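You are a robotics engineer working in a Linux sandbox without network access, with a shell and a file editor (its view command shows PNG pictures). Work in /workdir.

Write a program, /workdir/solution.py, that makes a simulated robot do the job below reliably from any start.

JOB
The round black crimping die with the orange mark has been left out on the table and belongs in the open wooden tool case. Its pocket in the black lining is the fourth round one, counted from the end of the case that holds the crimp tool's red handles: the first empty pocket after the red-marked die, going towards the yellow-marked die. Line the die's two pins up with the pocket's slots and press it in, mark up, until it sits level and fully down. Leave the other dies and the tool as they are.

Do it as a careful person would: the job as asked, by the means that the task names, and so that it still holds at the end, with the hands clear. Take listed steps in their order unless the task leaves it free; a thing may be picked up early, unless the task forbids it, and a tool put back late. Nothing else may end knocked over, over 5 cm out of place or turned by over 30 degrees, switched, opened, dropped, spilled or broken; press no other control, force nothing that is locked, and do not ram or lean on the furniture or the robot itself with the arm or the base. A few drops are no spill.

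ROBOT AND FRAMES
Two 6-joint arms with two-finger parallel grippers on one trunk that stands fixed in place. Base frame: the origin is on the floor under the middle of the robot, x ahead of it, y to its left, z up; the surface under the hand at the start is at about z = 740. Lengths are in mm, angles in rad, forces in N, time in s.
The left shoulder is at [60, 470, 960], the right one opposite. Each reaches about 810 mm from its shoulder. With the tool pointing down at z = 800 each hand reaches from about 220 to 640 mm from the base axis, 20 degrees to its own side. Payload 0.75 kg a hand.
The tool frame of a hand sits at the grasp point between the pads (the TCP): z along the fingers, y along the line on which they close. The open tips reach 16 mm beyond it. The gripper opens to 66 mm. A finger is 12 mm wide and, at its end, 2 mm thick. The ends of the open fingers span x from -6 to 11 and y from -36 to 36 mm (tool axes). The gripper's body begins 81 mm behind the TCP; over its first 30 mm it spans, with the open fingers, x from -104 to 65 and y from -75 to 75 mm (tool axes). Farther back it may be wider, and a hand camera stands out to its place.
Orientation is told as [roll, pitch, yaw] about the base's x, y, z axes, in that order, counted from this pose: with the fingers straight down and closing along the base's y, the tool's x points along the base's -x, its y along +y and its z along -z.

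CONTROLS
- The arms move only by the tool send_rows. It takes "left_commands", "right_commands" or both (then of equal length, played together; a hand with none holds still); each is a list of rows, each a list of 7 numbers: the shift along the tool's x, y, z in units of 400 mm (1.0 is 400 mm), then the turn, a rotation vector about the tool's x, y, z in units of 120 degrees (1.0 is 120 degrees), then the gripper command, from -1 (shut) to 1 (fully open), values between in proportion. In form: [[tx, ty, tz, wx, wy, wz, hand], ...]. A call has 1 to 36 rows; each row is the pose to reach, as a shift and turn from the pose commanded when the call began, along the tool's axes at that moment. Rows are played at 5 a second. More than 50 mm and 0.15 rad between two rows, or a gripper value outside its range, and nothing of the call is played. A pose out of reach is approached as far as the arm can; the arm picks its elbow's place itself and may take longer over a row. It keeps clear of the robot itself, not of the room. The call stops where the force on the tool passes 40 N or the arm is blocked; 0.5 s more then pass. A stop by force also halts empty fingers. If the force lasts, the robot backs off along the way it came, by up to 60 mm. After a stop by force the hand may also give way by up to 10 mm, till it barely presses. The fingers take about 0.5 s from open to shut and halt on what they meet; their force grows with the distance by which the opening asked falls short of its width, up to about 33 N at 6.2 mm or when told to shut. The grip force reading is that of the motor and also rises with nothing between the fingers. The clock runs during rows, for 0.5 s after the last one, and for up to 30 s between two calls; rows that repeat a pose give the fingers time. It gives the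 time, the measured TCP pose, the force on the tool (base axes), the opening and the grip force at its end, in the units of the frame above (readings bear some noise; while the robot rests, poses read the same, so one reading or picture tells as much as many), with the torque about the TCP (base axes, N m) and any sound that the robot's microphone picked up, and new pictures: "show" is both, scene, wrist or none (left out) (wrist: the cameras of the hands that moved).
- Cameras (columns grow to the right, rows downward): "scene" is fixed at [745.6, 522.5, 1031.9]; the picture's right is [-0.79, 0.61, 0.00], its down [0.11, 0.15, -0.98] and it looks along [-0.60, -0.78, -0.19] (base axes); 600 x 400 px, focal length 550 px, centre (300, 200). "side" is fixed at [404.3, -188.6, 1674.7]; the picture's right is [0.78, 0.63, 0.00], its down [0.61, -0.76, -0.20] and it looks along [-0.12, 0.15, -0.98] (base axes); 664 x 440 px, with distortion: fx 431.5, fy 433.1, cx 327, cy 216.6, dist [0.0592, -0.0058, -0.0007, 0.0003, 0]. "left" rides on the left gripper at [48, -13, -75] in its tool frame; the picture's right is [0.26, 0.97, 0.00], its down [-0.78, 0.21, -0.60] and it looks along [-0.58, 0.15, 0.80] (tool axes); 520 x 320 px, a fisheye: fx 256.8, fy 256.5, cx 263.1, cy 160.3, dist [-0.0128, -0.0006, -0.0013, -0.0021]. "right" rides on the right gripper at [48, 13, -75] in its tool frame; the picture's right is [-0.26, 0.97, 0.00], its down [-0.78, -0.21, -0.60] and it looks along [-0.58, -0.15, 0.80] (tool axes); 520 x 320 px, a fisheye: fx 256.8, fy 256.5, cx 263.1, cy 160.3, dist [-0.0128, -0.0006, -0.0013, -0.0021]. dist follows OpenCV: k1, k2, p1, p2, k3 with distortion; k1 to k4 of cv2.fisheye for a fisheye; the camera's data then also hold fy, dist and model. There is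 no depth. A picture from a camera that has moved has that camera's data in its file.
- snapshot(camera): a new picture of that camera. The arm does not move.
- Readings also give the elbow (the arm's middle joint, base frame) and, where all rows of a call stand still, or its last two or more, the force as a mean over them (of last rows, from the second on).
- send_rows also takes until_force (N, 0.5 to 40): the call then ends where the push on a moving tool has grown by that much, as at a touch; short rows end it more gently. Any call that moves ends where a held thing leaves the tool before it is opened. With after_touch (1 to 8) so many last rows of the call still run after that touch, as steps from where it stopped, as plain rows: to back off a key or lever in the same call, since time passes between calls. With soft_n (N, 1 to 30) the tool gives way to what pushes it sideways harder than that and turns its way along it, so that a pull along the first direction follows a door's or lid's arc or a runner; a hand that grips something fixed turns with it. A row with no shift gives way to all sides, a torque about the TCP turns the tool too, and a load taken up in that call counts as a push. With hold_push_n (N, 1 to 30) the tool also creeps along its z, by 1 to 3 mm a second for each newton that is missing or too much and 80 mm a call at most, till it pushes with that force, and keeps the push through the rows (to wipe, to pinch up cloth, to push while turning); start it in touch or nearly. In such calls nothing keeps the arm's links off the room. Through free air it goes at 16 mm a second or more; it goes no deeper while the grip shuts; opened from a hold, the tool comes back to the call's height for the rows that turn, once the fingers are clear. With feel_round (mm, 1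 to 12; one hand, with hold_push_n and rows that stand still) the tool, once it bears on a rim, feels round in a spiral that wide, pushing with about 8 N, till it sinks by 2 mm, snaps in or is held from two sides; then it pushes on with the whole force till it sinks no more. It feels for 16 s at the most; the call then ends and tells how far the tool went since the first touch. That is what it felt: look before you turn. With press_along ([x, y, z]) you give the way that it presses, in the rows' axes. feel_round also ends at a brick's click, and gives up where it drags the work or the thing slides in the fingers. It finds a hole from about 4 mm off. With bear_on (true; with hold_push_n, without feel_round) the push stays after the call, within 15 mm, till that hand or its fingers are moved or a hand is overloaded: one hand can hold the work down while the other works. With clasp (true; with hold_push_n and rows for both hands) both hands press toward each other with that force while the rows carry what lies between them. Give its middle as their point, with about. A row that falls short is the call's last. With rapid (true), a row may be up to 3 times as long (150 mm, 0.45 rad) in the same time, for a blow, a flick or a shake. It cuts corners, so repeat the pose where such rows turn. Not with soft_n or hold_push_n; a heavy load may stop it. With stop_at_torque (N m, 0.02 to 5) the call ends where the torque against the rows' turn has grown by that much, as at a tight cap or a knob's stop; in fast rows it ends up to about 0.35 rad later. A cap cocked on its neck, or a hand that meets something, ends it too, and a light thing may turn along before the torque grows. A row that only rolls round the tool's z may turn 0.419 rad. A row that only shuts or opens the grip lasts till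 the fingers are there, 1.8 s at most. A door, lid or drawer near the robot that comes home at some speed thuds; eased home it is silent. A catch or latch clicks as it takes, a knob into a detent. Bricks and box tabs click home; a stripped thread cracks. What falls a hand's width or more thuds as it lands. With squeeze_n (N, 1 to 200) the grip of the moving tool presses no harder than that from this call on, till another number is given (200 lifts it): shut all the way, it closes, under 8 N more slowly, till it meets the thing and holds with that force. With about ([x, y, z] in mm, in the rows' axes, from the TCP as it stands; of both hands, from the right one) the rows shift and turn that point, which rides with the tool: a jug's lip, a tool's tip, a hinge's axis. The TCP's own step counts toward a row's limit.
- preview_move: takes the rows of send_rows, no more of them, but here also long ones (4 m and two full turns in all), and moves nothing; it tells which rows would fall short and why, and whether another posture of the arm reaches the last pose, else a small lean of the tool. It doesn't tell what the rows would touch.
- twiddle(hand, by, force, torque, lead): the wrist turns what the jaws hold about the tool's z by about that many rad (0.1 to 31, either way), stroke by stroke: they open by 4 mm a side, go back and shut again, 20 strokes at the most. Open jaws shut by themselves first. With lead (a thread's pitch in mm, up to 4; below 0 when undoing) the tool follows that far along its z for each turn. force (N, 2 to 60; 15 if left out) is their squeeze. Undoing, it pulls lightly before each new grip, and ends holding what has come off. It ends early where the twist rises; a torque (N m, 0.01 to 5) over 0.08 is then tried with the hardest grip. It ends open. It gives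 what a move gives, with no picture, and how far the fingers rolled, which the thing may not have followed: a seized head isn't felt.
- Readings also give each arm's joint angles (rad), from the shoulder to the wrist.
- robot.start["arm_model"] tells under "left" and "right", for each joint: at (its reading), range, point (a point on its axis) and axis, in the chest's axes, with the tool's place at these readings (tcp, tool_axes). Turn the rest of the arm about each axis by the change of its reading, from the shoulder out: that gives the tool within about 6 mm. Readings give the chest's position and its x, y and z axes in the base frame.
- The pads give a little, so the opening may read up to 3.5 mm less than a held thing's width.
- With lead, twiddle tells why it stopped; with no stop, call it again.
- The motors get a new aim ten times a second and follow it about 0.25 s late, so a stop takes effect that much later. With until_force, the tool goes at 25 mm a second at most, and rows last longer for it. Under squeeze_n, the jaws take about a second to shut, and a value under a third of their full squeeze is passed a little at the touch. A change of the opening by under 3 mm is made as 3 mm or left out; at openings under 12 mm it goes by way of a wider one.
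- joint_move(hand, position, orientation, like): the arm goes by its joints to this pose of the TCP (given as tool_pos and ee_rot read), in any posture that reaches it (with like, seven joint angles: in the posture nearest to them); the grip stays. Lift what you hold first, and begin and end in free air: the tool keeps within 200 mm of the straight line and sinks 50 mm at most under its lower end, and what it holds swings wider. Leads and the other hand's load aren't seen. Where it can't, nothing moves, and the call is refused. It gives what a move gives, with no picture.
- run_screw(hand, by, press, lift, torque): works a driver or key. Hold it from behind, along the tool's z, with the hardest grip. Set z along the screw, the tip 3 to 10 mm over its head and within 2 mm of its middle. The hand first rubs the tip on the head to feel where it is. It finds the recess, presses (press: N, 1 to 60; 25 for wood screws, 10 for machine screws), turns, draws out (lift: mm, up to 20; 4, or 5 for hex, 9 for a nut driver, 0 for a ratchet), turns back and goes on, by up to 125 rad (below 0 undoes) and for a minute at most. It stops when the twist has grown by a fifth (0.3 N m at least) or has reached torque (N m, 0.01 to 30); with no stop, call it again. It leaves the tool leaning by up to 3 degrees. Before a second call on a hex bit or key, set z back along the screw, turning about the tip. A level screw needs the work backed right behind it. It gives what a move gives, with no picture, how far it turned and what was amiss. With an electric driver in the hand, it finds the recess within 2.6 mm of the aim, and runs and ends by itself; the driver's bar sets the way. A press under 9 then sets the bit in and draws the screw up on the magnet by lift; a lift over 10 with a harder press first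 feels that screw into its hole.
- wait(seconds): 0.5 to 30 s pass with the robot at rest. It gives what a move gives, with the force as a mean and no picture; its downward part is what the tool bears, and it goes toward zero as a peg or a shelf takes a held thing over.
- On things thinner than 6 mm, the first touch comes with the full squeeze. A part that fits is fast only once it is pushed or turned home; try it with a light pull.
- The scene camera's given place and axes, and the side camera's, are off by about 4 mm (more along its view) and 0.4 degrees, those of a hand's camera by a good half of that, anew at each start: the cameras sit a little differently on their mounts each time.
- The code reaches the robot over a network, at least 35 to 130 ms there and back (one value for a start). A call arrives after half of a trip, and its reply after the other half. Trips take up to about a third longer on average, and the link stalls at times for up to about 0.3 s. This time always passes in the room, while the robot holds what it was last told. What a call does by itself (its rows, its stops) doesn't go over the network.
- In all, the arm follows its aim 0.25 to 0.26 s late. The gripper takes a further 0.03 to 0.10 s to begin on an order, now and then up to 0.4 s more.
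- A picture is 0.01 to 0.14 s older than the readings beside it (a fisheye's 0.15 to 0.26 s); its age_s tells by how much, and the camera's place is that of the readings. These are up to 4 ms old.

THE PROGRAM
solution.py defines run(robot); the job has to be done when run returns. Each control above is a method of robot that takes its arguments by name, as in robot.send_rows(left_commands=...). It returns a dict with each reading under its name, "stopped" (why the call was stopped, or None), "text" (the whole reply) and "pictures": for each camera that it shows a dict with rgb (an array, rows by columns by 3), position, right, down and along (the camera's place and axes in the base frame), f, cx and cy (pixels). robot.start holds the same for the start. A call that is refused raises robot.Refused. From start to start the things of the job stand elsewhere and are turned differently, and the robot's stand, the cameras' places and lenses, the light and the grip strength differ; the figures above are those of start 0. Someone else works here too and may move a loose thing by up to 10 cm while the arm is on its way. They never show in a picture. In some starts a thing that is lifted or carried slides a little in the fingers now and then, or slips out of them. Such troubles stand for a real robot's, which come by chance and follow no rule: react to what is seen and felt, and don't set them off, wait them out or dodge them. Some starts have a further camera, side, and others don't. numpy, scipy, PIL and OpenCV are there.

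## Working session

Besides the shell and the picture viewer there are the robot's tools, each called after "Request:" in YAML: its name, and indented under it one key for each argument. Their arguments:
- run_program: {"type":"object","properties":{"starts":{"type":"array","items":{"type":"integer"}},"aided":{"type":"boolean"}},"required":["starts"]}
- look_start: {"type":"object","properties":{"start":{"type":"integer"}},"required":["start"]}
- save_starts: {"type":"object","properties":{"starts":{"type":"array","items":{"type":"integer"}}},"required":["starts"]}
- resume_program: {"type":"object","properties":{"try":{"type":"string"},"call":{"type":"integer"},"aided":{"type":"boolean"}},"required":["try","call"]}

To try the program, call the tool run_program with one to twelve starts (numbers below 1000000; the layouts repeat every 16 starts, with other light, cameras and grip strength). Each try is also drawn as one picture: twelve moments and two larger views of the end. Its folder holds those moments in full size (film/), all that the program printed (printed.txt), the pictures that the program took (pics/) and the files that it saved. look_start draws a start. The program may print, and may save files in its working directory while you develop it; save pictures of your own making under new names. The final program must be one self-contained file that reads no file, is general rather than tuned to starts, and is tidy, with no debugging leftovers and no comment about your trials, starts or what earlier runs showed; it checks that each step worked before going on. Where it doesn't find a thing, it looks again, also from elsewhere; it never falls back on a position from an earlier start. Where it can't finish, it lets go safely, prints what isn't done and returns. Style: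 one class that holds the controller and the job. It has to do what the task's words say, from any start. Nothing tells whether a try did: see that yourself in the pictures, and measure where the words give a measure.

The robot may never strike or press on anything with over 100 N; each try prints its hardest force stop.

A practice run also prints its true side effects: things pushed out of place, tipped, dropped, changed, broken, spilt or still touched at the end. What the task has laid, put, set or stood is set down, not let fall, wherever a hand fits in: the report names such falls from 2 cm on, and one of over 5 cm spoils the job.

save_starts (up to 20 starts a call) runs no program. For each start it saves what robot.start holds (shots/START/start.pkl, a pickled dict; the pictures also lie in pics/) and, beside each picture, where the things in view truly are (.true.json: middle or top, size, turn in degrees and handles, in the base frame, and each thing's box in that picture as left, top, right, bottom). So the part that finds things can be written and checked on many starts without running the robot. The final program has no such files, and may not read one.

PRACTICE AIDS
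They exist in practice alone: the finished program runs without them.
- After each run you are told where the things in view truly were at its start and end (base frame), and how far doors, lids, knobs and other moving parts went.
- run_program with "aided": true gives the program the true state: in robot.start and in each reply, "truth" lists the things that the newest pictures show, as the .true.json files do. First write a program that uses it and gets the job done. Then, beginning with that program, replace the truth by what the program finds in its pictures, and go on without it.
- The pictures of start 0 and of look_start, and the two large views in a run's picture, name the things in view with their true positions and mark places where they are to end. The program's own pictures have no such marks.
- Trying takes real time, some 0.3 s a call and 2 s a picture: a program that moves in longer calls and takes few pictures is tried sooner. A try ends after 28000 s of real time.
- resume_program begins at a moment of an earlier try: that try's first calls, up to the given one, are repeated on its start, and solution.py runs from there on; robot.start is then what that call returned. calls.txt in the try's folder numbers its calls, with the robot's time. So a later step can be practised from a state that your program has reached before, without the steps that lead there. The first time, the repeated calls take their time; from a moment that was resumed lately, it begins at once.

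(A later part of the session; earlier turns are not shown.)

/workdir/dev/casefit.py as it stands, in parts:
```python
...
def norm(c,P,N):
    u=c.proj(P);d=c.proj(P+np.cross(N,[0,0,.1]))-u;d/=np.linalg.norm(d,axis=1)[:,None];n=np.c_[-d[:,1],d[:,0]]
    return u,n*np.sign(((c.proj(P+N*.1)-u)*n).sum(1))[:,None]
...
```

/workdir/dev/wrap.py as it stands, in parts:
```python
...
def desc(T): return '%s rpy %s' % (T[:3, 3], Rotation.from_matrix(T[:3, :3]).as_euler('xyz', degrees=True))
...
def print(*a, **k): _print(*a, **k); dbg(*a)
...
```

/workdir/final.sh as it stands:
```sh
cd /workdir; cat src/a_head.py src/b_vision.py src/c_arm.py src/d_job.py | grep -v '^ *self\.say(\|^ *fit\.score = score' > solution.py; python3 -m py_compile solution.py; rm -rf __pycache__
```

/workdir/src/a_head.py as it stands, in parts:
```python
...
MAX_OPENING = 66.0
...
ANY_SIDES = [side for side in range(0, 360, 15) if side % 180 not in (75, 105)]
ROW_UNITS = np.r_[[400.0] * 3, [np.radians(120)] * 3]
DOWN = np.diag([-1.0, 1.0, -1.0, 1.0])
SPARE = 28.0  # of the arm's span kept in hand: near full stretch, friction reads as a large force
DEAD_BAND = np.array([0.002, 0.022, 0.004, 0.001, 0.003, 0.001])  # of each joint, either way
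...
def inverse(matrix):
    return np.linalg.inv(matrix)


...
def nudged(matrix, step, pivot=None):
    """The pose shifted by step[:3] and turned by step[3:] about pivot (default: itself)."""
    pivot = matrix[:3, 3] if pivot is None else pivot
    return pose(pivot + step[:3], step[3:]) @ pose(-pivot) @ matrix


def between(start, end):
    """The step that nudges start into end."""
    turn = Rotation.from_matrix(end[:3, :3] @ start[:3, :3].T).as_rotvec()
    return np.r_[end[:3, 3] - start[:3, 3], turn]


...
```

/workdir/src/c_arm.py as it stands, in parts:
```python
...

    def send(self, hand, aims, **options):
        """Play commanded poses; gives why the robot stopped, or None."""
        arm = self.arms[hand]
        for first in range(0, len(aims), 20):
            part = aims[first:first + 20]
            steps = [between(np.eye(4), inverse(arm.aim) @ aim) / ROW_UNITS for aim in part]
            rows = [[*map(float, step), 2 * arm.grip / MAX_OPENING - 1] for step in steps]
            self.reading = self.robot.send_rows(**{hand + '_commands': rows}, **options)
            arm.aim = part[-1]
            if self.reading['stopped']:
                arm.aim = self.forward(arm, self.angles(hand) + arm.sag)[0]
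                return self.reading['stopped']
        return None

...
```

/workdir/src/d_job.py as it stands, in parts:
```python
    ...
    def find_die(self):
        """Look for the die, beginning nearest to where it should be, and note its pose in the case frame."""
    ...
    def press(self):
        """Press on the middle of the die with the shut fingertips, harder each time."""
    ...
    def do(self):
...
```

View /workdir/runs/022_start1009/film.png

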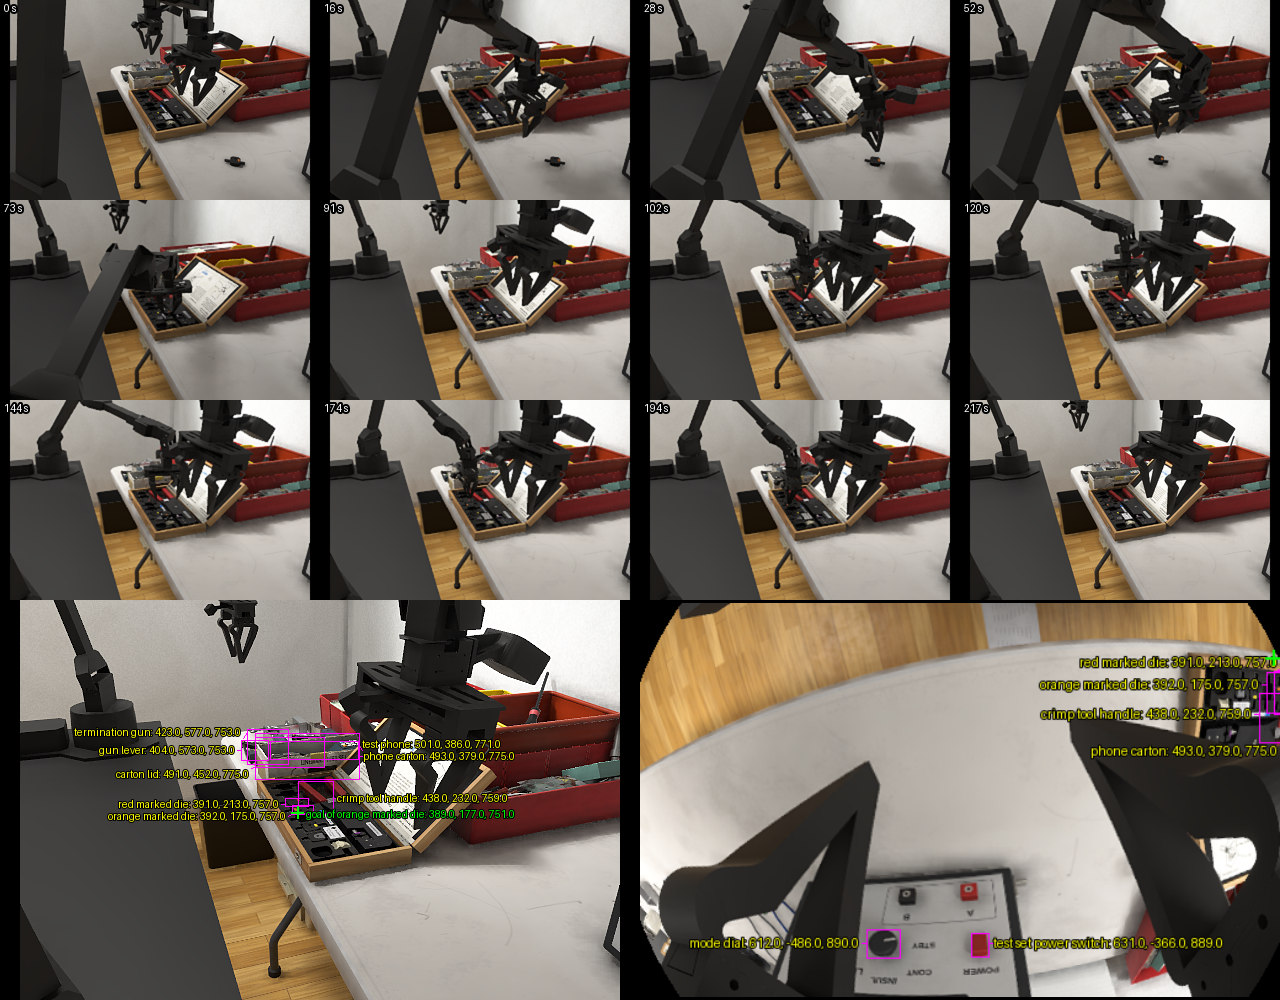

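Request:
run_program:
  starts: [1016,1017,1018,1019,1020,1021,1022,1023]

```text
start 1016: the program ran to its end; ended at 159 s after 104 calls; force stops 0; side effects: none; picture: runs/023_start1016/film.png
truly, at the start (base frame, mm): orange marked die middle [525.0, -298.0, 746.0], turned 45.0 degrees; fourth die pocket top [440.0, 127.0, 751.0], turned -90.0 degrees; yellow marked die middle [440.0, 52.0, 757.0], turned -90.0 degrees; locator die middle [432.0, 13.0, 757.0], turned -90.0 degrees; test set power switch middle [681.0, -416.0, 889.0], turned to -14.0 degrees (shut -14.0, open 14.0); red marked die middle [441.0, 163.0, 757.0], turned -90.0 degrees; spare screw packet middle [467.0, -22.0, 757.0], turned -90.0 degrees; crimp tool case middle [477.0, 95.0, 755.0], turned -90.0 degrees; small hex key middle [443.0, -52.0, 752.0], turned -90.0 degrees; crimp ram middle [505.0, -4.0, 758.0], slid to -0.0 (shut 0.0, open 4.0); crimp tool middle [522.0, 95.0, 759.0], turned -90.0 degrees; crimp tool handle middle [489.0, 183.0, 759.0], turned to -0.0 degrees (shut 0.0, open 13.0); mode dial middle [662.0, -535.0, 890.0], turned to -100.0 degrees (shut -100.0, open 50.0); crimp gauge middle [516.0, 160.0, 753.0], turned -84.0 degrees; instruction sheet middle [636.0, 84.0, 824.0], its own corners [[692.0, -58.0, 876.0], [691.0, 226.0, 876.0], [580.0, 226.0, 772.0], [580.0, -58.0, 773.0]], 76% lying open; case lid middle [642.0, 94.0, 821.0], turned to 137.0 degrees (shut 0.0, open 137.0)
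truly, at the end (base frame, mm): orange marked die middle [440.0, 126.0, 757.0], turned -90.0 degrees; fourth die pocket top [440.0, 125.0, 751.0], turned -90.0 degrees; test phone cord middle [475.0, 329.0, 769.0]; green tie wire middle [455.0, 471.0, 758.0]; red jumper wire middle [481.0, 311.0, 745.0]; carton lid middle [541.0, 402.0, 775.0], turned to 238.7 degrees (shut 0.0, open 240.0); gun lever middle [454.0, 523.0, 753.0], turned to -0.0 degrees (shut 0.0, open 20.0); phone hook switch middle [550.0, 340.0, 780.0], slid to 0.0 (shut 0.0, open 8.0); phone carton middle [543.0, 329.0, 775.0], turned -90.0 degrees; termination gun middle [472.0, 527.0, 753.0], turned -90.0 degrees; test phone middle [551.0, 336.0, 771.0], turned -90.0 degrees; outer fold of the carton lid middle [539.0, 434.0, 741.0], turned to 0.7 degrees (shut -58.0, open 150.0); wire hook middle [479.0, 563.0, 751.0], turned -56.0 degrees; red marked die middle [442.0, 163.0, 757.0], turned -90.0 degrees; crimp tool handle middle [489.0, 181.0, 759.0], turned to -0.0 degrees (shut 0.0, open 13.0); test set power switch middle [681.0, -416.0, 889.0], turned to -14.0 degrees (shut -14.0, open 14.0)
truly, parts that move: test set power switch turns from -14 (shut) to 14 (open) degrees: -14 at the start, -14 to -14 on the way, -14 at the end; crimp ram slides from 0 (shut) to 4 (open) mm: -0 at the start, -0 to -0 on the way, -0 at the end; crimp tool handle turns from 0 (shut) to 13 (open) degrees: -0 at the start, -0 to -0 on the way, -0 at the end; mode dial turns from -100 (shut) to 50 (open) degrees: -100 at the start, -100 to -100 on the way, -100 at the end; case lid turns from 0 (shut) to 137 (open) degrees: 137 at the start, 137 to 137 on the way, 137 at the end; second case latch turns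 from 0 (shut) to 110 (open) degrees: 84 at the start, 84 to 84 on the way, 84 at the end; carton lid turns from 0 (shut) to 240 (open) degrees: 238.7 at the start, 238.7 to 238.7 on the way, 238.7 at the end; gun lever turns from 0 (shut) to 20 (open) degrees: -0 at the start, -0 to -0 on the way, -0 at the end
The die sits level and fully down in its pocket.

start 1017: the program ran to its end; ended at 173 s after 112 calls; force stops 0; side effects: none; picture: runs/023_start1017/film.png
truly, at the start (base frame, mm): orange marked die middle [536.0, -300.0, 746.0], turned -14.0 degrees; fourth die pocket top [440.0, 127.0, 751.0], turned -90.0 degrees; yellow marked die middle [440.0, 52.0, 757.0], turned -90.0 degrees; locator die middle [432.0, 13.0, 757.0], turned -90.0 degrees; spare screw packet middle [467.0, -22.0, 757.0], turned -90.0 degrees; red marked die middle [441.0, 163.0, 757.0], turned -90.0 degrees; small hex key middle [443.0, -52.0, 752.0], turned -90.0 degrees; crimp tool case middle [477.0, 94.0, 755.0], turned -90.0 degrees; crimp ram middle [505.0, -5.0, 758.0], slid to -0.0 (shut 0.0, open 4.0); crimp tool middle [522.0, 95.0, 759.0], turned -90.0 degrees; crimp tool handle middle [489.0, 183.0, 759.0], turned to -0.0 degrees (shut 0.0, open 13.0); crimp gauge middle [516.0, 160.0, 753.0], turned -84.0 degrees; instruction sheet middle [636.0, 84.0, 824.0], its own corners [[692.0, -58.0, 876.0], [692.0, 226.0, 876.0], [580.0, 226.0, 772.0], [580.0, -58.0, 773.0]], 76% lying open; test set power switch middle [681.0, -416.0, 889.0], turned to -14.0 degrees (shut -14.0, open 14.0); case lid middle [642.0, 94.0, 821.0], turned to 137.0 degrees (shut 0.0, open 137.0); second case latch middle [717.0, -29.0, 900.0], turned to 84.0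 degrees (shut 0.0, open 110.0)
truly, at the end (base frame, mm): orange marked die middle [440.0, 126.0, 757.0], turned -89.0 degrees; fourth die pocket top [440.0, 127.0, 751.0], turned -90.0 degrees; test phone cord middle [475.0, 329.0, 769.0]; green tie wire middle [455.0, 471.0, 758.0]; red jumper wire middle [481.0, 311.0, 745.0]; carton lid middle [541.0, 401.0, 775.0], turned to 238.7 degrees (shut 0.0, open 240.0); gun lever middle [454.0, 523.0, 753.0], turned to -0.0 degrees (shut 0.0, open 20.0); phone hook switch middle [550.0, 340.0, 780.0], slid to 0.0 (shut 0.0, open 8.0); phone carton middle [543.0, 329.0, 775.0], turned -90.0 degrees; termination gun middle [473.0, 527.0, 753.0], turned -90.0 degrees; test phone middle [551.0, 336.0, 771.0], turned -90.0 degrees; outer fold of the carton lid middle [539.0, 434.0, 741.0], turned to 0.7 degrees (shut -58.0, open 150.0); wire hook middle [479.0, 563.0, 751.0], turned -56.0 degrees; red marked die middle [441.0, 163.0, 757.0], turned -90.0 degrees; crimp tool handle middle [489.0, 183.0, 759.0], turned to -0.0 degrees (shut 0.0, open 13.0); test set power switch middle [681.0, -416.0, 889.0], turned to -14.0 degrees (shut -14.0, open 14.0)
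truly, parts that move: crimp ram slides from 0 (shut) to 4 (open) mm: -0 at the start, -0 to -0 on the way, -0 at the end; crimp tool handle turns from 0 (shut) to 13 (open) degrees: -0 at the start, -0 to -0 on the way, -0 at the end; test set power switch turns from -14 (shut) to 14 (open) degrees: -14 at the start, -14 to -14 on the way, -14 at the end; case lid turns from 0 (shut) to 137 (open) degrees: 137 at the start, 137 to 137 on the way, 137 at the end; second case latch turns from 0 (shut) to 110 (open) degrees: 84 at the start, 84 to 84 on the way, 84 at the end; mode dial turns from -100 (shut) to 50 (open) degrees: -100 at the start, -100 to -100 on the way, -100 at the end; carton lid turns from 0 (shut) to 240 (open) degrees: 238.7 at the start, 238.7 to 238.7 on the way, 238.7 at the end; gun lever turns from 0 (shut) to 20 (open) degrees: -0 at the start, -0 to -0 on the way, -0 at the end
The die sits level and fully down in its pocket.

start 1018: the program ran to its end; ended at 299 s after 191 calls; force stops 0; side effects: none; picture: runs/023_start1018/film.png
truly, at the start (base frame, mm): orange marked die middle [569.0, -142.0, 746.0], turned 6.0 degrees; fourth die pocket top [490.0, 177.0, 751.0], turned -90.0 degrees; red marked die middle [491.0, 213.0, 757.0], turned -90.0 degrees; yellow marked die middle [490.0, 102.0, 757.0], turned -90.0 degrees; crimp tool handle middle [539.0, 233.0, 759.0], turned to -0.0 degrees (shut 0.0, open 13.0); small hex key middle [493.0, -2.0, 752.0], turned -90.0 degrees; crimp tool case middle [527.0, 145.0, 755.0], turned -90.0 degrees; locator die middle [482.0, 63.0, 757.0], turned -90.0 degrees; crimp gauge middle [566.0, 210.0, 753.0], turned -84.0 degrees; test phone cord middle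 [525.0, 379.0, 769.0]; spare screw packet middle [517.0, 28.0, 757.0], turned -90.0 degrees; crimp tool middle [572.0, 145.0, 759.0], turned -90.0 degrees; red jumper wire middle [531.0, 361.0, 745.0]; crimp ram middle [555.0, 46.0, 758.0], slid to -0.0 (shut 0.0, open 4.0); instruction sheet middle [686.0, 134.0, 824.0], its own corners [[742.0, -8.0, 876.0], [741.0, 276.0, 876.0], [630.0, 276.0, 772.0], [630.0, -8.0, 773.0]], 76% lying open; phone carton middle [593.0, 379.0, 775.0], turned -90.0 degrees
truly, at the end (base frame, mm): orange marked die middle [490.0, 178.0, 757.0], turned -90.0 degrees; fourth die pocket top [490.0, 177.0, 751.0], turned -90.0 degrees; test phone cord middle [525.0, 379.0, 769.0]; red jumper wire middle [531.0, 361.0, 745.0]; green tie wire middle [505.0, 521.0, 758.0]; red marked die middle [491.0, 213.0, 757.0], turned -90.0 degrees; phone hook switch middle [600.0, 390.0, 780.0], slid to 0.0 (shut 0.0, open 8.0); carton lid middle [591.0, 452.0, 775.0], turned to 238.7 degrees (shut 0.0, open 240.0); crimp tool handle middle [539.0, 233.0, 759.0], turned to -0.0 degrees (shut 0.0, open 13.0); phone carton middle [593.0, 379.0, 775.0], turned -90.0 degrees; gun lever middle [504.0, 573.0, 753.0], turned to -0.0 degrees (shut 0.0, open 20.0); test phone middle [601.0, 386.0, 771.0], turned -90.0 degrees; termination gun middle [522.0, 577.0, 753.0], turned -90.0 degrees; outer fold of the carton lid middle [589.0, 484.0, 741.0], turned to 0.7 degrees (shut -58.0, open 150.0); crimp gauge middle [566.0, 210.0, 753.0], turned -84.0 degrees; wire hook middle [529.0, 613.0, 751.0], turned -56.0 degrees
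truly, parts that move: crimp tool handle turns from 0 (shut) to 13 (open) degrees: -0 at the start, -0 to -0 on the way, -0 at the end; crimp ram slides from 0 (shut) to 4 (open) mm: -0 at the start, -0 to -0 on the way, -0 at the end; case lid turns from 0 (shut) to 137 (open) degrees: 137 at the start, 137 to 137 on the way, 137 at the end; second case latch turns from 0 (shut) to 110 (open) degrees: 84 at the start, 84 to 84.1 on the way, 84.1 at the end; carton lid turns from 0 (shut) to 240 (open) degrees: 238.7 at the start, 238.7 to 238.7 on the way, 238.7 at the end; gun lever turns from 0 (shut) to 20 (open) degrees: -0 at the start, -0 to -0 on the way, -0 at the end; test set power switch turns from -14 (shut) to 14 (open) degrees: -14 at the start, -14 to -14 on the way, -14 at the end; mode dial turns from -100 (shut) to 50 (open) degrees: -100 at the start, -100 to -100 on the way, -100 at the end
Starting the step again: the die is not seen where it was.
Starting the step again: the left hand has lost its hold on the die.
Starting the step again: the left hand has lost its hold on the die.
The die sits level and fully down in its pocket.

start 1019: the program ran to its end; ended at 155 s after 106 calls; force stops 0; side effects: none; picture: runs/023_start1019/film.png
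truly, at the start (base frame, mm): orange marked die middle [672.0, -260.0, 746.0], turned 162.0 degrees; fourth die pocket top [490.0, 77.0, 751.0], turned -90.0 degrees; red marked die middle [491.0, 113.0, 757.0], turned -90.0 degrees; yellow marked die middle [490.0, 2.0, 757.0], turned -90.0 degrees; locator die middle [482.0, -37.0, 757.0], turned -90.0 degrees; crimp tool case middle [527.0, 44.0, 755.0], turned -90.0 degrees; crimp tool handle middle [539.0, 133.0, 759.0], turned to -0.0 degrees (shut 0.0, open 13.0); spare screw packet middle [517.0, -72.0, 757.0], turned -90.0 degrees; crimp gauge middle [566.0, 110.0, 753.0], turned -84.0 degrees; crimp tool middle [572.0, 45.0, 759.0], turned -90.0 degrees; small hex key middle [493.0, -102.0, 752.0], turned -90.0 degrees; crimp ram middle [555.0, -55.0, 758.0], slid to -0.0 (shut 0.0, open 4.0); test phone cord middle [525.0, 279.0, 769.0]; red jumper wire middle [531.0, 261.0, 745.0]; instruction sheet middle [686.0, 34.0, 824.0], its own corners [[742.0, -108.0, 876.0], [742.0, 176.0, 876.0], [630.0, 176.0, 772.0], [630.0, -108.0, 773.0]], 76% lying open; case lid middle [692.0, 44.0, 821.0], turned to 137.0 degrees (shut 0.0, open 137.0)
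truly, at the end (base frame, mm): orange marked die middle [490.0, 75.0, 757.0], turned -90.0 degrees; fourth die pocket top [490.0, 77.0, 751.0], turned -90.0 degrees; green tie wire middle [505.0, 421.0, 758.0]; gun lever middle [504.0, 473.0, 753.0], turned to -0.0 degrees (shut 0.0, open 20.0); test phone cord middle [525.0, 279.0, 769.0]; termination gun middle [522.0, 477.0, 753.0], turned -90.0 degrees; wire hook middle [529.0, 513.0, 751.0], turned -56.0 degrees; carton lid middle [591.0, 351.0, 775.0], turned to 238.7 degrees (shut 0.0, open 240.0); red jumper wire middle [531.0, 261.0, 745.0]; phone hook switch middle [600.0, 290.0, 780.0], slid to 0.0 (shut 0.0, open 8.0); small hex key middle [493.0, -102.0, 752.0], turned -90.0 degrees; outer fold of the carton lid middle [589.0, 384.0, 741.0], turned to 0.7 degrees (shut -58.0, open 150.0); phone carton middle [593.0, 279.0, 775.0], turned -90.0 degrees; test phone middle [601.0, 286.0, 771.0], turned -90.0 degrees; spare screw packet middle [517.0, -72.0, 757.0], turned -90.0 degrees; zero key middle [660.0, 286.0, 803.0], slid to -0.0 (shut 0.0, open 2.0)
truly, parts that move: crimp tool handle turns from 0 (shut) to 13 (open) degrees: -0 at the start, -0 to -0 on the way, -0 at the end; crimp ram slides from 0 (shut) to 4 (open) mm: -0 at the start, -0 to -0 on the way, -0 at the end; case lid turns from 0 (shut) to 137 (open) degrees: 137 at the start, 137 to 137 on the way, 137 at the end; second case latch turns from 0 (shut) to 110 (open) degrees: 84 at the start, 84 to 84 on the way, 84 at the end; gun lever turns from 0 (shut) to 20 (open) degrees: -0 at the start, -0 to -0 on the way, -0 at the end; carton lid turns from 0 (shut) to 240 (open) degrees: 238.7 at the start, 238.7 to 238.7 on the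 way, 238.7 at the end; phone hook switch slides from 0 (shut) to 8 (open) mm: 0 at the start, 0 to 0 on the way, 0 at the end; outer fold of the carton lid turns from -58 (shut) to 150 (open) degrees: 0.7 at the start, 0.7 to 0.7 on the way, 0.7 at the end
The die sits level and fully down in its pocket.

start 1020: the program ran to its end; ended at 150 s after 105 calls; force stops 0; side effects: none; picture: runs/023_start1020/film.png
truly, at the start (base frame, mm): orange marked die middle [485.0, -271.0, 746.0], turned 149.0 degrees; fourth die pocket top [440.0, 77.0, 751.0], turned -90.0 degrees; red marked die middle [441.0, 113.0, 757.0], turned -90.0 degrees; yellow marked die middle [440.0, 2.0, 757.0], turned -90.0 degrees; crimp tool handle middle [489.0, 133.0, 759.0], turned to -0.0 degrees (shut 0.0, open 13.0); crimp tool case middle [477.0, 45.0, 755.0], turned -90.0 degrees; locator die middle [432.0, -37.0, 757.0], turned -90.0 degrees; crimp gauge middle [516.0, 110.0, 753.0], turned -84.0 degrees; crimp tool middle [522.0, 45.0, 759.0], turned -90.0 degrees; small hex key middle [443.0, -102.0, 752.0], turned -90.0 degrees; spare screw packet middle [467.0, -72.0, 757.0], turned -90.0 degrees; test phone cord middle [475.0, 279.0, 769.0]; crimp ram middle [505.0, -54.0, 758.0], slid to -0.0 (shut 0.0, open 4.0); red jumper wire middle [481.0, 261.0, 745.0]; instruction sheet middle [636.0, 34.0, 824.0], its own corners [[692.0, -108.0, 876.0], [691.0, 176.0, 876.0], [580.0, 176.0, 772.0], [580.0, -108.0, 773.0]], 76% lying open; case lid middle [642.0, 44.0, 821.0], turned to 137.0 degrees (shut 0.0, open 137.0)
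truly, at the end (base frame, mm): orange marked die middle [442.0, 75.0, 757.0], turned -90.0 degrees; fourth die pocket top [440.0, 77.0, 751.0], turned -90.0 degrees; green tie wire middle [455.0, 421.0, 758.0]; test phone cord middle [475.0, 279.0, 769.0]; gun lever middle [454.0, 473.0, 753.0], turned to -0.0 degrees (shut 0.0, open 20.0); termination gun middle [472.0, 477.0, 753.0], turned -90.0 degrees; carton lid middle [541.0, 352.0, 775.0], turned to 238.7 degrees (shut 0.0, open 240.0); wire hook middle [479.0, 513.0, 751.0], turned -56.0 degrees; red jumper wire middle [481.0, 261.0, 745.0]; phone hook switch middle [550.0, 290.0, 780.0], slid to 0.0 (shut 0.0, open 8.0); outer fold of the carton lid middle [539.0, 384.0, 741.0], turned to 0.7 degrees (shut -58.0, open 150.0); phone carton middle [543.0, 279.0, 775.0], turned -90.0 degrees; small hex key middle [443.0, -102.0, 752.0], turned -90.0 degrees; test phone middle [551.0, 286.0, 771.0], turned -90.0 degrees; star key middle [610.0, 298.0, 803.0], slid to -0.0 (shut 0.0, open 2.0); zero key middle [610.0, 286.0, 803.0], slid to -0.0 (shut 0.0, open 2.0)
truly, parts that move: crimp tool handle turns from 0 (shut) to 13 (open) degrees: -0 at the start, -0 to -0 on the way, -0 at the end; crimp ram slides from 0 (shut) to 4 (open) mm: -0 at the start, -0 to -0 on the way, -0 at the end; case lid turns from 0 (shut) to 137 (open) degrees: 137 at the start, 137 to 137 on the way, 137 at the end; second case latch turns from 0 (shut) to 110 (open) degrees: 84 at the start, 84 to 84 on the way, 84 at the end; gun lever turns from 0 (shut) to 20 (open) degrees: -0 at the start, -0 to -0 on the way, -0 at the end; carton lid turns from 0 (shut) to 240 (open) degrees: 238.7 at the start, 238.7 to 238.7 on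 the way, 238.7 at the end; phone hook switch slides from 0 (shut) to 8 (open) mm: 0 at the start, 0 to 0 on the way, 0 at the end; outer fold of the carton lid turns from -58 (shut) to 150 (open) degrees: 0.7 at the start, 0.7 to 0.7 on the way, 0.7 at the end
The die sits level and fully down in its pocket.

start 1021: the program ran to its end; ended at 175 s after 131 calls; force stops 0; side effects: none; picture: runs/023_start1021/film.png
truly, at the start (base frame, mm): orange marked die middle [552.0, -218.0, 746.0], turned -76.0 degrees; fourth die pocket top [390.0, 127.0, 751.0], turned -90.0 degrees; red marked die middle [391.0, 163.0, 757.0], turned -90.0 degrees; yellow marked die middle [390.0, 52.0, 757.0], turned -90.0 degrees; crimp tool case middle [427.0, 94.0, 755.0], turned -90.0 degrees; locator die middle [382.0, 13.0, 757.0], turned -90.0 degrees; crimp tool handle middle [439.0, 183.0, 759.0], turned to -0.0 degrees (shut 0.0, open 13.0); crimp gauge middle [466.0, 160.0, 753.0], turned -84.0 degrees; crimp tool middle [472.0, 95.0, 759.0], turned -90.0 degrees; spare screw packet middle [417.0, -22.0, 757.0], turned -90.0 degrees; crimp ram middle [455.0, -5.0, 758.0], slid to -0.0 (shut 0.0, open 4.0); small hex key middle [393.0, -52.0, 752.0], turned -90.0 degrees; instruction sheet middle [586.0, 84.0, 824.0], its own corners [[642.0, -58.0, 876.0], [642.0, 226.0, 876.0], [530.0, 226.0, 772.0], [530.0, -58.0, 773.0]], 76% lying open; case lid middle [592.0, 94.0, 821.0], turned to 137.0 degrees (shut 0.0, open 137.0); test phone cord middle [425.0, 329.0, 769.0]; red jumper wire middle [431.0, 311.0, 745.0]
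truly, at the end (base frame, mm): orange marked die middle [391.0, 127.0, 757.0], turned -90.0 degrees; fourth die pocket top [390.0, 127.0, 751.0], turned -90.0 degrees; test phone cord middle [425.0, 329.0, 769.0]; green tie wire middle [405.0, 471.0, 758.0]; carton lid middle [491.0, 402.0, 775.0], turned to 238.7 degrees (shut 0.0, open 240.0); phone hook switch middle [500.0, 340.0, 780.0], slid to 0.0 (shut 0.0, open 8.0); red jumper wire middle [431.0, 311.0, 745.0]; phone carton middle [493.0, 329.0, 775.0], turned -90.0 degrees; gun lever middle [404.0, 523.0, 753.0], turned to -0.0 degrees (shut 0.0, open 20.0); test phone middle [501.0, 336.0, 771.0], turned -90.0 degrees; star key middle [560.0, 348.0, 803.0], slid to -0.0 (shut 0.0, open 2.0); zero key middle [560.0, 336.0, 803.0], slid to -0.0 (shut 0.0, open 2.0); termination gun middle [423.0, 527.0, 753.0], turned -90.0 degrees; hash key middle [560.0, 325.0, 803.0], slid to -0.0 (shut 0.0, open 2.0); seven key middle [571.0, 348.0, 803.0], slid to -0.0 (shut 0.0, open 2.0); outer fold of the carton lid middle [489.0, 434.0, 741.0], turned to 0.7 degrees (shut -58.0, open 150.0)
truly, parts that move: crimp tool handle turns from 0 (shut) to 13 (open) degrees: -0 at the start, -0 to -0 on the way, -0 at the end; crimp ram slides from 0 (shut) to 4 (open) mm: -0 at the start, -0 to -0 on the way, -0 at the end; case lid turns from 0 (shut) to 137 (open) degrees: 137 at the start, 137 to 137 on the way, 137 at the end; carton lid turns from 0 (shut) to 240 (open) degrees: 238.7 at the start, 238.7 to 238.7 on the way, 238.7 at the end; phone hook switch slides from 0 (shut) to 8 (open) mm: 0 at the start, 0 to 0 on the way, 0 at the end; gun lever turns from 0 (shut) to 20 (open) degrees: -0 at the start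, -0 to -0 on the way, -0 at the end; star key slides from 0 (shut) to 2 (open) mm: -0 at the start, -0 to -0 on the way, -0 at the end; zero key slides from 0 (shut) to 2 (open) mm: -0 at the start, -0 to -0 on the way, -0 at the end
The die sits level and fully down in its pocket.

start 1022: the program ran to its end; ended at 163 s after 142 calls; force stops 0; side effects: die orange is still touched; picture: runs/023_start1022/film.png
truly, at the start (base frame, mm): orange marked die middle [529.0, -262.0, 746.0], turned 29.0 degrees; fourth die pocket top [490.0, 77.0, 751.0], turned -90.0 degrees; red marked die middle [491.0, 113.0, 757.0], turned -90.0 degrees; yellow marked die middle [490.0, 2.0, 757.0], turned -90.0 degrees; small hex key middle [493.0, -102.0, 752.0], turned -90.0 degrees; locator die middle [482.0, -37.0, 757.0], turned -90.0 degrees; crimp tool handle middle [539.0, 133.0, 759.0], turned to -0.0 degrees (shut 0.0, open 13.0); crimp tool case middle [527.0, 44.0, 755.0], turned -90.0 degrees; spare screw packet middle [517.0, -72.0, 757.0], turned -90.0 degrees; crimp gauge middle [566.0, 110.0, 753.0], turned -84.0 degrees; crimp tool middle [572.0, 45.0, 759.0], turned -90.0 degrees; test phone cord middle [525.0, 279.0, 769.0]; crimp ram middle [555.0, -55.0, 758.0], slid to -0.0 (shut 0.0, open 4.0); instruction sheet middle [686.0, 34.0, 824.0], its own corners [[742.0, -108.0, 876.0], [742.0, 176.0, 876.0], [630.0, 176.0, 772.0], [630.0, -108.0, 773.0]], 76% lying open; case lid middle [692.0, 44.0, 821.0], turned to 137.0 degrees (shut 0.0, open 137.0); phone hook switch middle [600.0, 290.0, 780.0], slid to 0.0 (shut 0.0, open 8.0)
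truly, at the end (base frame, mm): orange marked die middle [491.0, 75.0, 757.0], turned -90.0 degrees; fourth die pocket top [490.0, 77.0, 751.0], turned -90.0 degrees; red marked die middle [491.0, 113.0, 757.0], turned -90.0 degrees; crimp tool case middle [527.0, 44.0, 755.0], turned -90.0 degrees; yellow marked die middle [489.0, 3.0, 757.0], turned -90.0 degrees; crimp tool handle middle [539.0, 132.0, 759.0], turned to -0.0 degrees (shut 0.0, open 13.0); crimp gauge middle [566.0, 110.0, 753.0], turned -84.0 degrees; crimp tool middle [572.0, 45.0, 759.0], turned -90.0 degrees; locator die middle [482.0, -37.0, 757.0], turned -90.0 degrees; crimp ram middle [555.0, -55.0, 758.0], slid to -0.0 (shut 0.0, open 4.0); spare screw packet middle [517.0, -72.0, 757.0], turned -90.0 degrees; small hex key middle [493.0, -102.0, 752.0], turned -90.0 degrees; instruction sheet middle [686.0, 34.0, 824.0], its own corners [[742.0, -108.0, 876.0], [742.0, 176.0, 876.0], [630.0, 176.0, 772.0], [630.0, -108.0, 773.0]], 76% lying open; case lid middle [692.0, 44.0, 821.0], turned to 137.0 degrees (shut 0.0, open 137.0); test phone cord middle [525.0, 279.0, 769.0]; phone carton middle [593.0, 279.0, 775.0], turned -90.0 degrees
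truly, parts that move: crimp tool handle turns from 0 (shut) to 13 (open) degrees: -0 at the start, -0 to -0 on the way, -0 at the end; crimp ram slides from 0 (shut) to 4 (open) mm: -0 at the start, -0 to -0 on the way, -0 at the end; case lid turns from 0 (shut) to 137 (open) degrees: 137 at the start, 137 to 137 on the way, 137 at the end; phone hook switch slides from 0 (shut) to 8 (open) mm: 0 at the start, 0 to 0 on the way, 0 at the end; second case latch turns from 0 (shut) to 110 (open) degrees: 84 at the start, 84 to 84 on the way, 84 at the end; gun lever turns from 0 (shut) to 20 (open) degrees: -0 at the start, -0 to -0 on the way, -0 at the end; carton lid turns from 0 (shut) to 240 (open) degrees: 238.7 at the start, 238.7 to 238.7 on the way, 238.7 at the end; outer fold of the carton lid turns from -58 (shut) to 150 (open) degrees: 0.7 at the start, 0.7 to 0.7 on the way, 0.7 at the end
row can; nothing moved.
Starting the step again: row 1 steps farther than a row can; nothing moved.
While drawing back, row 1 steps farther than a row can; nothing moved.
Starting the step again: row 1 steps farther than a row can; nothing moved.
While drawing back, row 1 steps farther than a row can; nothing moved.
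Starting the step again: row 1 steps farther than a row can; nothing moved.
While drawing back, row 1 steps farther than a row can; nothing moved.
Starting the step again: row 1 steps farther than a row can; nothing moved.
While drawing back, row 1 steps farther than a row can; nothing moved.
Starting the step again: row 1 steps farther than a row can; nothing moved.
While drawing back, row 1 steps farther than a row can; nothing moved.
Starting the step again: row 1 steps farther than a row can; nothing moved.
While drawing back, row 1 steps farther than a row can; nothing moved.
Starting the step again: row 1 steps farther than a row can; nothing moved.
While drawing back, row 1 steps farther than a row can; nothing moved.
Starting the step again: row 1 steps farther than a row can; nothing moved.
While drawing back, row 1 steps farther than a row can; nothing moved.
Starting the step again: row 1 steps farther than a row can; nothing moved.
While drawing back, row 1 steps farther than a row can; nothing moved.
Starting the step again: row 1 steps farther than a row can; nothing moved.
While drawing back, row 1 steps farther than a row can; nothing moved.
Starting the step again: row 1 steps farther than a row can; nothing moved.
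While drawing back, row 1 steps farther than a row can; nothing moved.
Starting the step again: row 1 steps farther than a row can; nothing moved.
While drawing back, row 1 steps farther than a row can; nothing moved.
Starting the step again: row 1 steps farther than a row can; nothing moved.
While drawing back, row 1 steps farther than a row can; nothing moved.
Starting the step again: row 1 steps farther than a row can; nothing moved.
While drawing back, row 1 steps farther than a row can; nothing moved.
Starting the step again: row 1 steps farther than a row can; nothing moved.
While drawing back, row 1 steps farther than a row can; nothing moved.
Starting the step again: row 1 steps farther than a row can; nothing moved.
While drawing back, row 1 steps farther than a row can; nothing moved.
While drawing back, row 1 steps farther than a row can; nothing moved.
Not done: the die is not pressed home in its pocket.

start 1023: the program ran to its end; ended at 200 s after 136 calls; force stops 0; side effects: none; picture: runs/023_start1023/film.png
truly, at the start (base frame, mm): orange marked die middle [582.0, -238.0, 746.0], turned -95.0 degrees; fourth die pocket top [490.0, 127.0, 751.0], turned -90.0 degrees; red marked die middle [491.0, 163.0, 757.0], turned -90.0 degrees; yellow marked die middle [490.0, 52.0, 757.0], turned -90.0 degrees; crimp tool handle middle [539.0, 183.0, 759.0], turned to -0.0 degrees (shut 0.0, open 13.0); crimp tool case middle [527.0, 94.0, 755.0], turned -90.0 degrees; locator die middle [482.0, 13.0, 757.0], turned -90.0 degrees; crimp gauge middle [566.0, 160.0, 753.0], turned -84.0 degrees; crimp tool middle [572.0, 95.0, 759.0], turned -90.0 degrees; test phone cord middle [525.0, 329.0, 769.0]; spare screw packet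 middle [517.0, -22.0, 757.0], turned -90.0 degrees; crimp ram middle [555.0, -5.0, 758.0], slid to -0.0 (shut 0.0, open 4.0); small hex key middle [493.0, -52.0, 752.0], turned -90.0 degrees; instruction sheet middle [686.0, 84.0, 824.0], its own corners [[742.0, -58.0, 876.0], [742.0, 226.0, 876.0], [630.0, 226.0, 772.0], [630.0, -58.0, 773.0]], 76% lying open; phone carton middle [593.0, 329.0, 775.0], turned -90.0 degrees; phone hook switch middle [600.0, 340.0, 780.0], slid to 0.0 (shut 0.0, open 8.0)
truly, at the end (base frame, mm): orange marked die middle [490.0, 127.0, 757.0], turned -90.0 degrees; fourth die pocket top [490.0, 127.0, 751.0], turned -90.0 degrees; test phone cord middle [525.0, 329.0, 769.0]; gun lever middle [504.0, 523.0, 753.0], turned to -0.0 degrees (shut 0.0, open 20.0); carton lid middle [591.0, 401.0, 775.0], turned to 238.7 degrees (shut 0.0, open 240.0); phone hook switch middle [600.0, 340.0, 780.0], slid to 0.0 (shut 0.0, open 8.0); termination gun middle [523.0, 527.0, 753.0], turned -90.0 degrees; phone carton middle [593.0, 329.0, 775.0], turned -90.0 degrees; red marked die middle [492.0, 164.0, 757.0], turned -91.0 degrees; wire hook middle [529.0, 563.0, 751.0], turned -56.0 degrees; test phone middle [601.0, 336.0, 771.0], turned -90.0 degrees; outer fold of the carton lid middle [589.0, 434.0, 741.0], turned to 0.7 degrees (shut -58.0, open 150.0); crimp tool handle middle [539.0, 182.0, 759.0], turned to -0.0 degrees (shut 0.0, open 13.0); star key middle [660.0, 348.0, 803.0], slid to -0.0 (shut 0.0, open 2.0); zero key middle [660.0, 336.0, 803.0], slid to -0.0 (shut 0.0, open 2.0); hash key middle [660.0, 325.0, 803.0], slid to -0.0 (shut 0.0, open 2.0)
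truly, parts that move: crimp tool handle turns from 0 (shut) to 13 (open) degrees: -0 at the start, -0 to -0 on the way, -0 at the end; crimp ram slides from 0 (shut) to 4 (open) mm: -0 at the start, -0 to -0 on the way, -0 at the end; phone hook switch slides from 0 (shut) to 8 (open) mm: 0 at the start, 0 to 0 on the way, 0 at the end; case lid turns from 0 (shut) to 137 (open) degrees: 137 at the start, 137 to 137 on the way, 137 at the end; second case latch turns from 0 (shut) to 110 (open) degrees: 84 at the start, 84 to 84 on the way, 84 at the end; gun lever turns from 0 (shut) to 20 (open) degrees: -0 at the start, -0 to -0 on the way, -0 at the end; carton lid turns from 0 (shut) to 240 (open) degrees: 238.7 at the start, 238.7 to 238.7 on the way, 238.7 at the end; outer fold of the carton lid turns from -58 (shut) to 150 (open) degrees: 0.7 at the start, 0.7 to 0.7 on the way, 0.7 at the end
Starting the step again: the die is not seen where it was.
Starting the step again: the right hand has lost its hold on the die.
The die sits level and fully down in its pocket.
```

```bash
cd /workdir && head -5 runs/023_start1022/printed.txt; ls runs/023_start1022; grep -n "" runs/023_start1022/calls.txt | sed -n 90,112p | cut -c1-260
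```

```text
Starting the step again: the die is not seen where it was.
Starting the step again: row 1 steps farther than a row can; nothing moved.
While drawing back, row 1 steps farther than a row can; nothing moved.
Starting the step again: row 1 steps farther than a row can; nothing moved.
While drawing back, row 1 steps farther than a row can; nothing moved.
calls.txt
film
film.png
pics
printed.txt
solution.py
90:90 141.9 s send_rows
91:91 142.0 s snapshot
92:92 143.8 s send_rows
93:93 143.8 s snapshot
94:94 145.9 s send_rows
95:95 145.9 s snapshot
96:96 147.7 s send_rows
97:97 149.5 s send_rows
98:98 151.1 s send_rows
99:99 152.1 s send_rows
100:100 152.1 s snapshot
101:101 153.6 s send_rows
102:102 153.7 s snapshot
103:103 155.1 s send_rows
104:104 157.1 s send_rows
105:105 157.1 s snapshot
106:106 158.9 s send_rows
107:107 161.1 s send_rows
```

```bash
cd /workdir && grep -n "" runs/023_start1022/calls.txt | sed -n 107,114p | cut -c1-200; grep -n "self.send(" src/*.py; python3 - <<'EOF'
p='src/c_arm.py'; s=open(p).read()
old=s[s.index('    def send(self'):s.index('            arm.aim = part[-1]')]
new='''    def send(self, hand, poses):
        """Play commanded poses, splitting steps that are too long for a row; gives why it stopped, or None."""
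        arm, aims = self.arms[hand], []
        for start, end in zip([arm.aim] + poses, poses):
            step = between(start, end)
            count = int(max(np.linalg.norm(step[:3]) / ROW_SHIFT, np.linalg.norm(step[3:]) / ROW_TURN)) + 1
            aims += [nudged(start, step * share) for share in np.arange(1, count + 1) / count]
        for first in range(0, len(aims), 20):
            part = aims[first:first + 20]
            steps = [between(np.eye(4), inverse(arm.aim) @ aim) / ROW_UNITS for aim in part]
            rows = [[*map(float, step), 2 * arm.grip / MAX_OPENING - 1] for step in steps]
            self.reading = self.robot.send_rows(**{hand + '_commands': rows})
'''
open(p,'w').write(s.replace(old,new))
p='src/a_head.py'; s=open(p).read()
s=s.replace("ROW_UNITS = np.r_[[400.0] * 3, [np.radians(120)] * 3]\n","ROW_UNITS = np.r_[[400.0] * 3, [np.radians(120)] * 3]\nROW_SHIFT, ROW_TURN = 46.0, 0.135  # the longest step between two rows\n")
open(p,'w').write(s)
EOF
bash final.sh
```

```text
107:107 161.1 s send_rows
src/c_arm.py:136:        stopped = self.send(hand, aims + aims[-1:])
src/c_arm.py:197:            self.send(hand, [arm.aim] * 4)
```

View /workdir/runs/023_start1022/film.png

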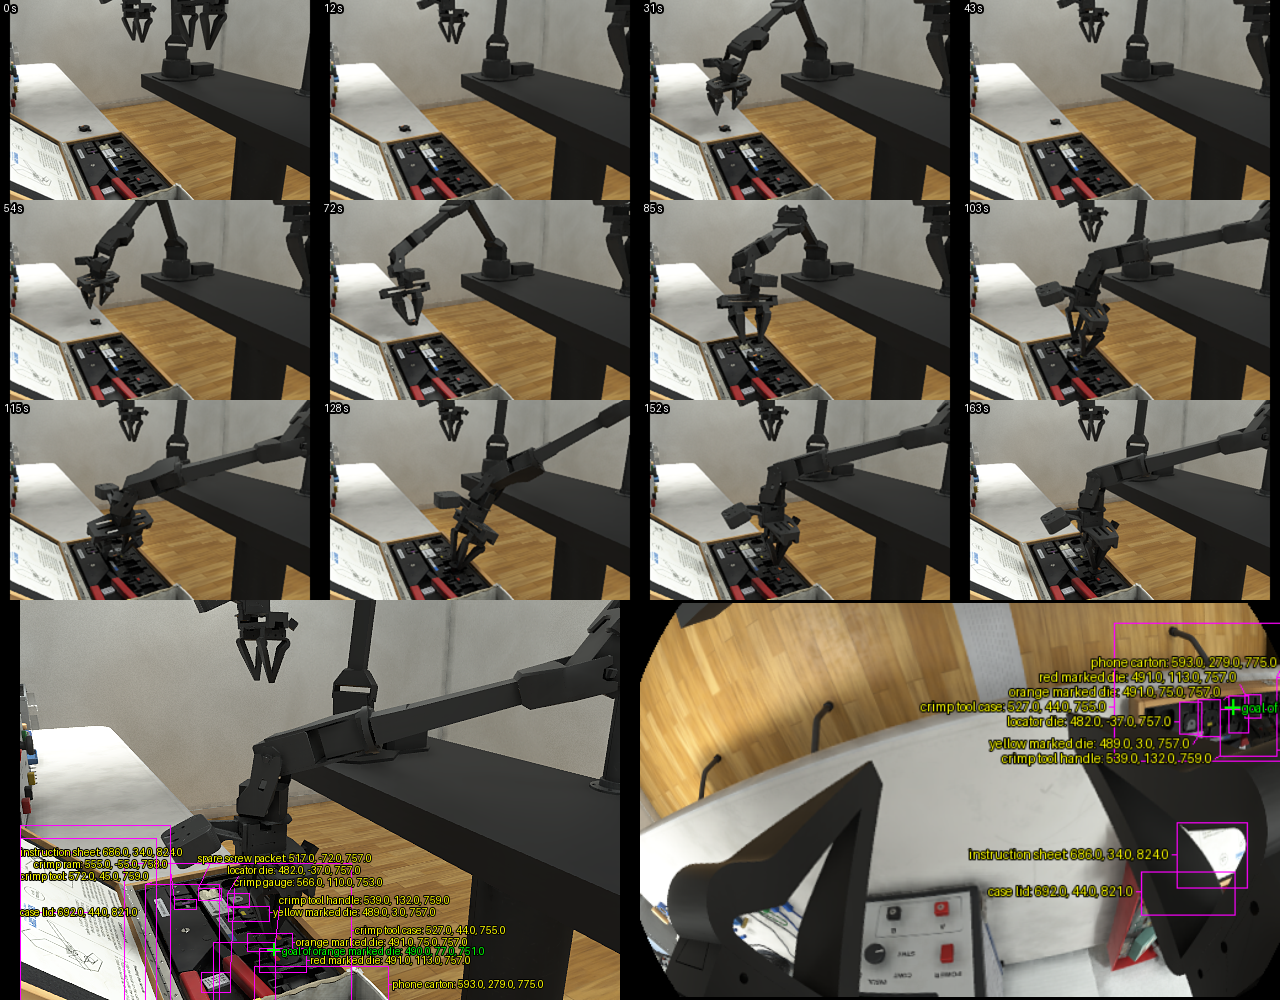

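```bash
cd /workdir && cat > dev/b6.py <<'EOF'
def body(job, spy):
    for k in range(3):
        job.find_die(); print('die', desc(job.die)); job.press(); print('after', job.presses, job.reading['left_tool_pos'])
    job.do()
EOF
python3 dev/mkres.py 016_start23 137 dev/b6.py
```

```text
Traceback (most recent call last):
  File "/workdir/dev/mkres.py", line 5, in <module>
    j,_=at(log,n+1); st=log[0][1]
        ~~^^^^^^^^^
  File "<string>", line 13, in at
  File "sol", line 339, in __init__
AttributeError: 'types.SimpleNamespace' object has no attribute 'Refused'
```

Request:
resume_program:
  try: "016_start23"
  call: 137
  aided: true

```text
start 23: the program crashed; ended at 208 s after 0 calls; force stops 0; side effects: none; picture: runs/024_start23/film.png
truly, at the start (base frame, mm): orange marked die middle [563.0, -268.0, 746.0], turned 108.0 degrees; fourth die pocket top [440.0, 77.0, 751.0], turned -90.0 degrees; small hex key middle [443.0, -102.0, 752.0], turned -90.0 degrees; spare screw packet middle [467.0, -72.0, 757.0], turned -90.0 degrees; locator die middle [432.0, -37.0, 757.0], turned -90.0 degrees; yellow marked die middle [440.0, 2.0, 757.0], turned -90.0 degrees; red marked die middle [441.0, 113.0, 757.0], turned -90.0 degrees; crimp ram middle [505.0, -55.0, 758.0], slid to -0.0 (shut 0.0, open 4.0); crimp tool case middle [477.0, 44.0, 755.0], turned -90.0 degrees; crimp tool handle middle [489.0, 133.0, 759.0], turned to -0.0 degrees (shut 0.0, open 13.0); crimp tool middle [522.0, 45.0, 759.0], turned -90.0 degrees; crimp gauge middle [516.0, 110.0, 753.0], turned -84.0 degrees; test set power switch middle [681.0, -466.0, 889.0], turned to -14.0 degrees (shut -14.0, open 14.0); second case latch middle [717.0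, -79.0, 900.0], turned to 84.0 degrees (shut 0.0, open 110.0); test phone cord middle [475.0, 279.0, 769.0]; instruction sheet middle [636.0, 34.0, 824.0], its own corners [[692.0, -108.0, 876.0], [692.0, 176.0, 876.0], [580.0, 176.0, 772.0], [580.0, -108.0, 773.0]], 76% lying open
truly, at the end (base frame, mm): orange marked die middle [441.0, 75.0, 757.0], turned -90.0 degrees; fourth die pocket top [440.0, 77.0, 751.0], turned -90.0 degrees; red marked die middle [441.0, 113.0, 757.0], turned -90.0 degrees; crimp tool handle middle [489.0, 133.0, 759.0], turned to -0.0 degrees (shut 0.0, open 13.0); crimp tool case middle [477.0, 44.0, 755.0], turned -90.0 degrees; crimp gauge middle [516.0, 110.0, 753.0], turned -84.0 degrees; yellow marked die middle [440.0, 2.0, 757.0], turned -90.0 degrees; crimp tool middle [522.0, 45.0, 759.0], turned -90.0 degrees; locator die middle [432.0, -37.0, 757.0], turned -90.0 degrees; red jumper wire middle [481.0, 261.0, 745.0]; test phone cord middle [475.0, 279.0, 769.0]; crimp ram middle [505.0, -55.0, 758.0], slid to -0.0 (shut 0.0, open 4.0); spare screw packet middle [467.0, -72.0, 757.0], turned -90.0 degrees; phone carton middle [543.0, 279.0, 775.0], turned -90.0 degrees; instruction sheet middle [636.0, 34.0, 824.0], its own corners [[692.0, -108.0, 876.0], [692.0, 176.0, 876.0], [580.0, 176.0, 772.0], [580.0, -108.0, 773.0]], 76% lying open; phone hook switch middle [550.0, 290.0, 780.0], slid to 0.0 (shut 0.0, open 8.0)
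truly, parts that move: crimp ram slides from 0 (shut) to 4 (open) mm: -0 at the start, -0 to -0 on the way, -0 at the end; crimp tool handle turns from 0 (shut) to 13 (open) degrees: -0 at the start, -0 to -0 on the way, -0 at the end; test set power switch turns from -14 (shut) to 14 (open) degrees: -14 at the start, -14 to -14 on the way, -14 at the end; second case latch turns from 0 (shut) to 110 (open) degrees: 84 at the start, 84 to 84 on the way, 84 at the end; case lid turns from 0 (shut) to 137 (open) degrees: 137 at the start, 137 to 137 on the way, 137 at the end; gun lever turns from 0 (shut) to 20 (open) degrees: -0 at the start, -0 to -0 on the way, -0 at the end; carton lid turns from 0 (shut) to 240 (open) degrees: 238.7 at the start, 238.7 to 238.7 on the way, 238.7 at the end; phone hook switch slides from 0 (shut) to 8 (open) mm: 0 at the start, 0 to 0 on the way, 0 at the end
Traceback (most recent call last):
  File "solution.py", line 1171, in run
    DieJob(robot).do()
    ~~~~~~^^^^^^^
  File "solution.py", line 353, in __init__
    picture = robot.start['pictures'][hand]
              ~~~~~~~~~~~~~~~~~~~~~~~^^^^^^
KeyError: 'right'
```

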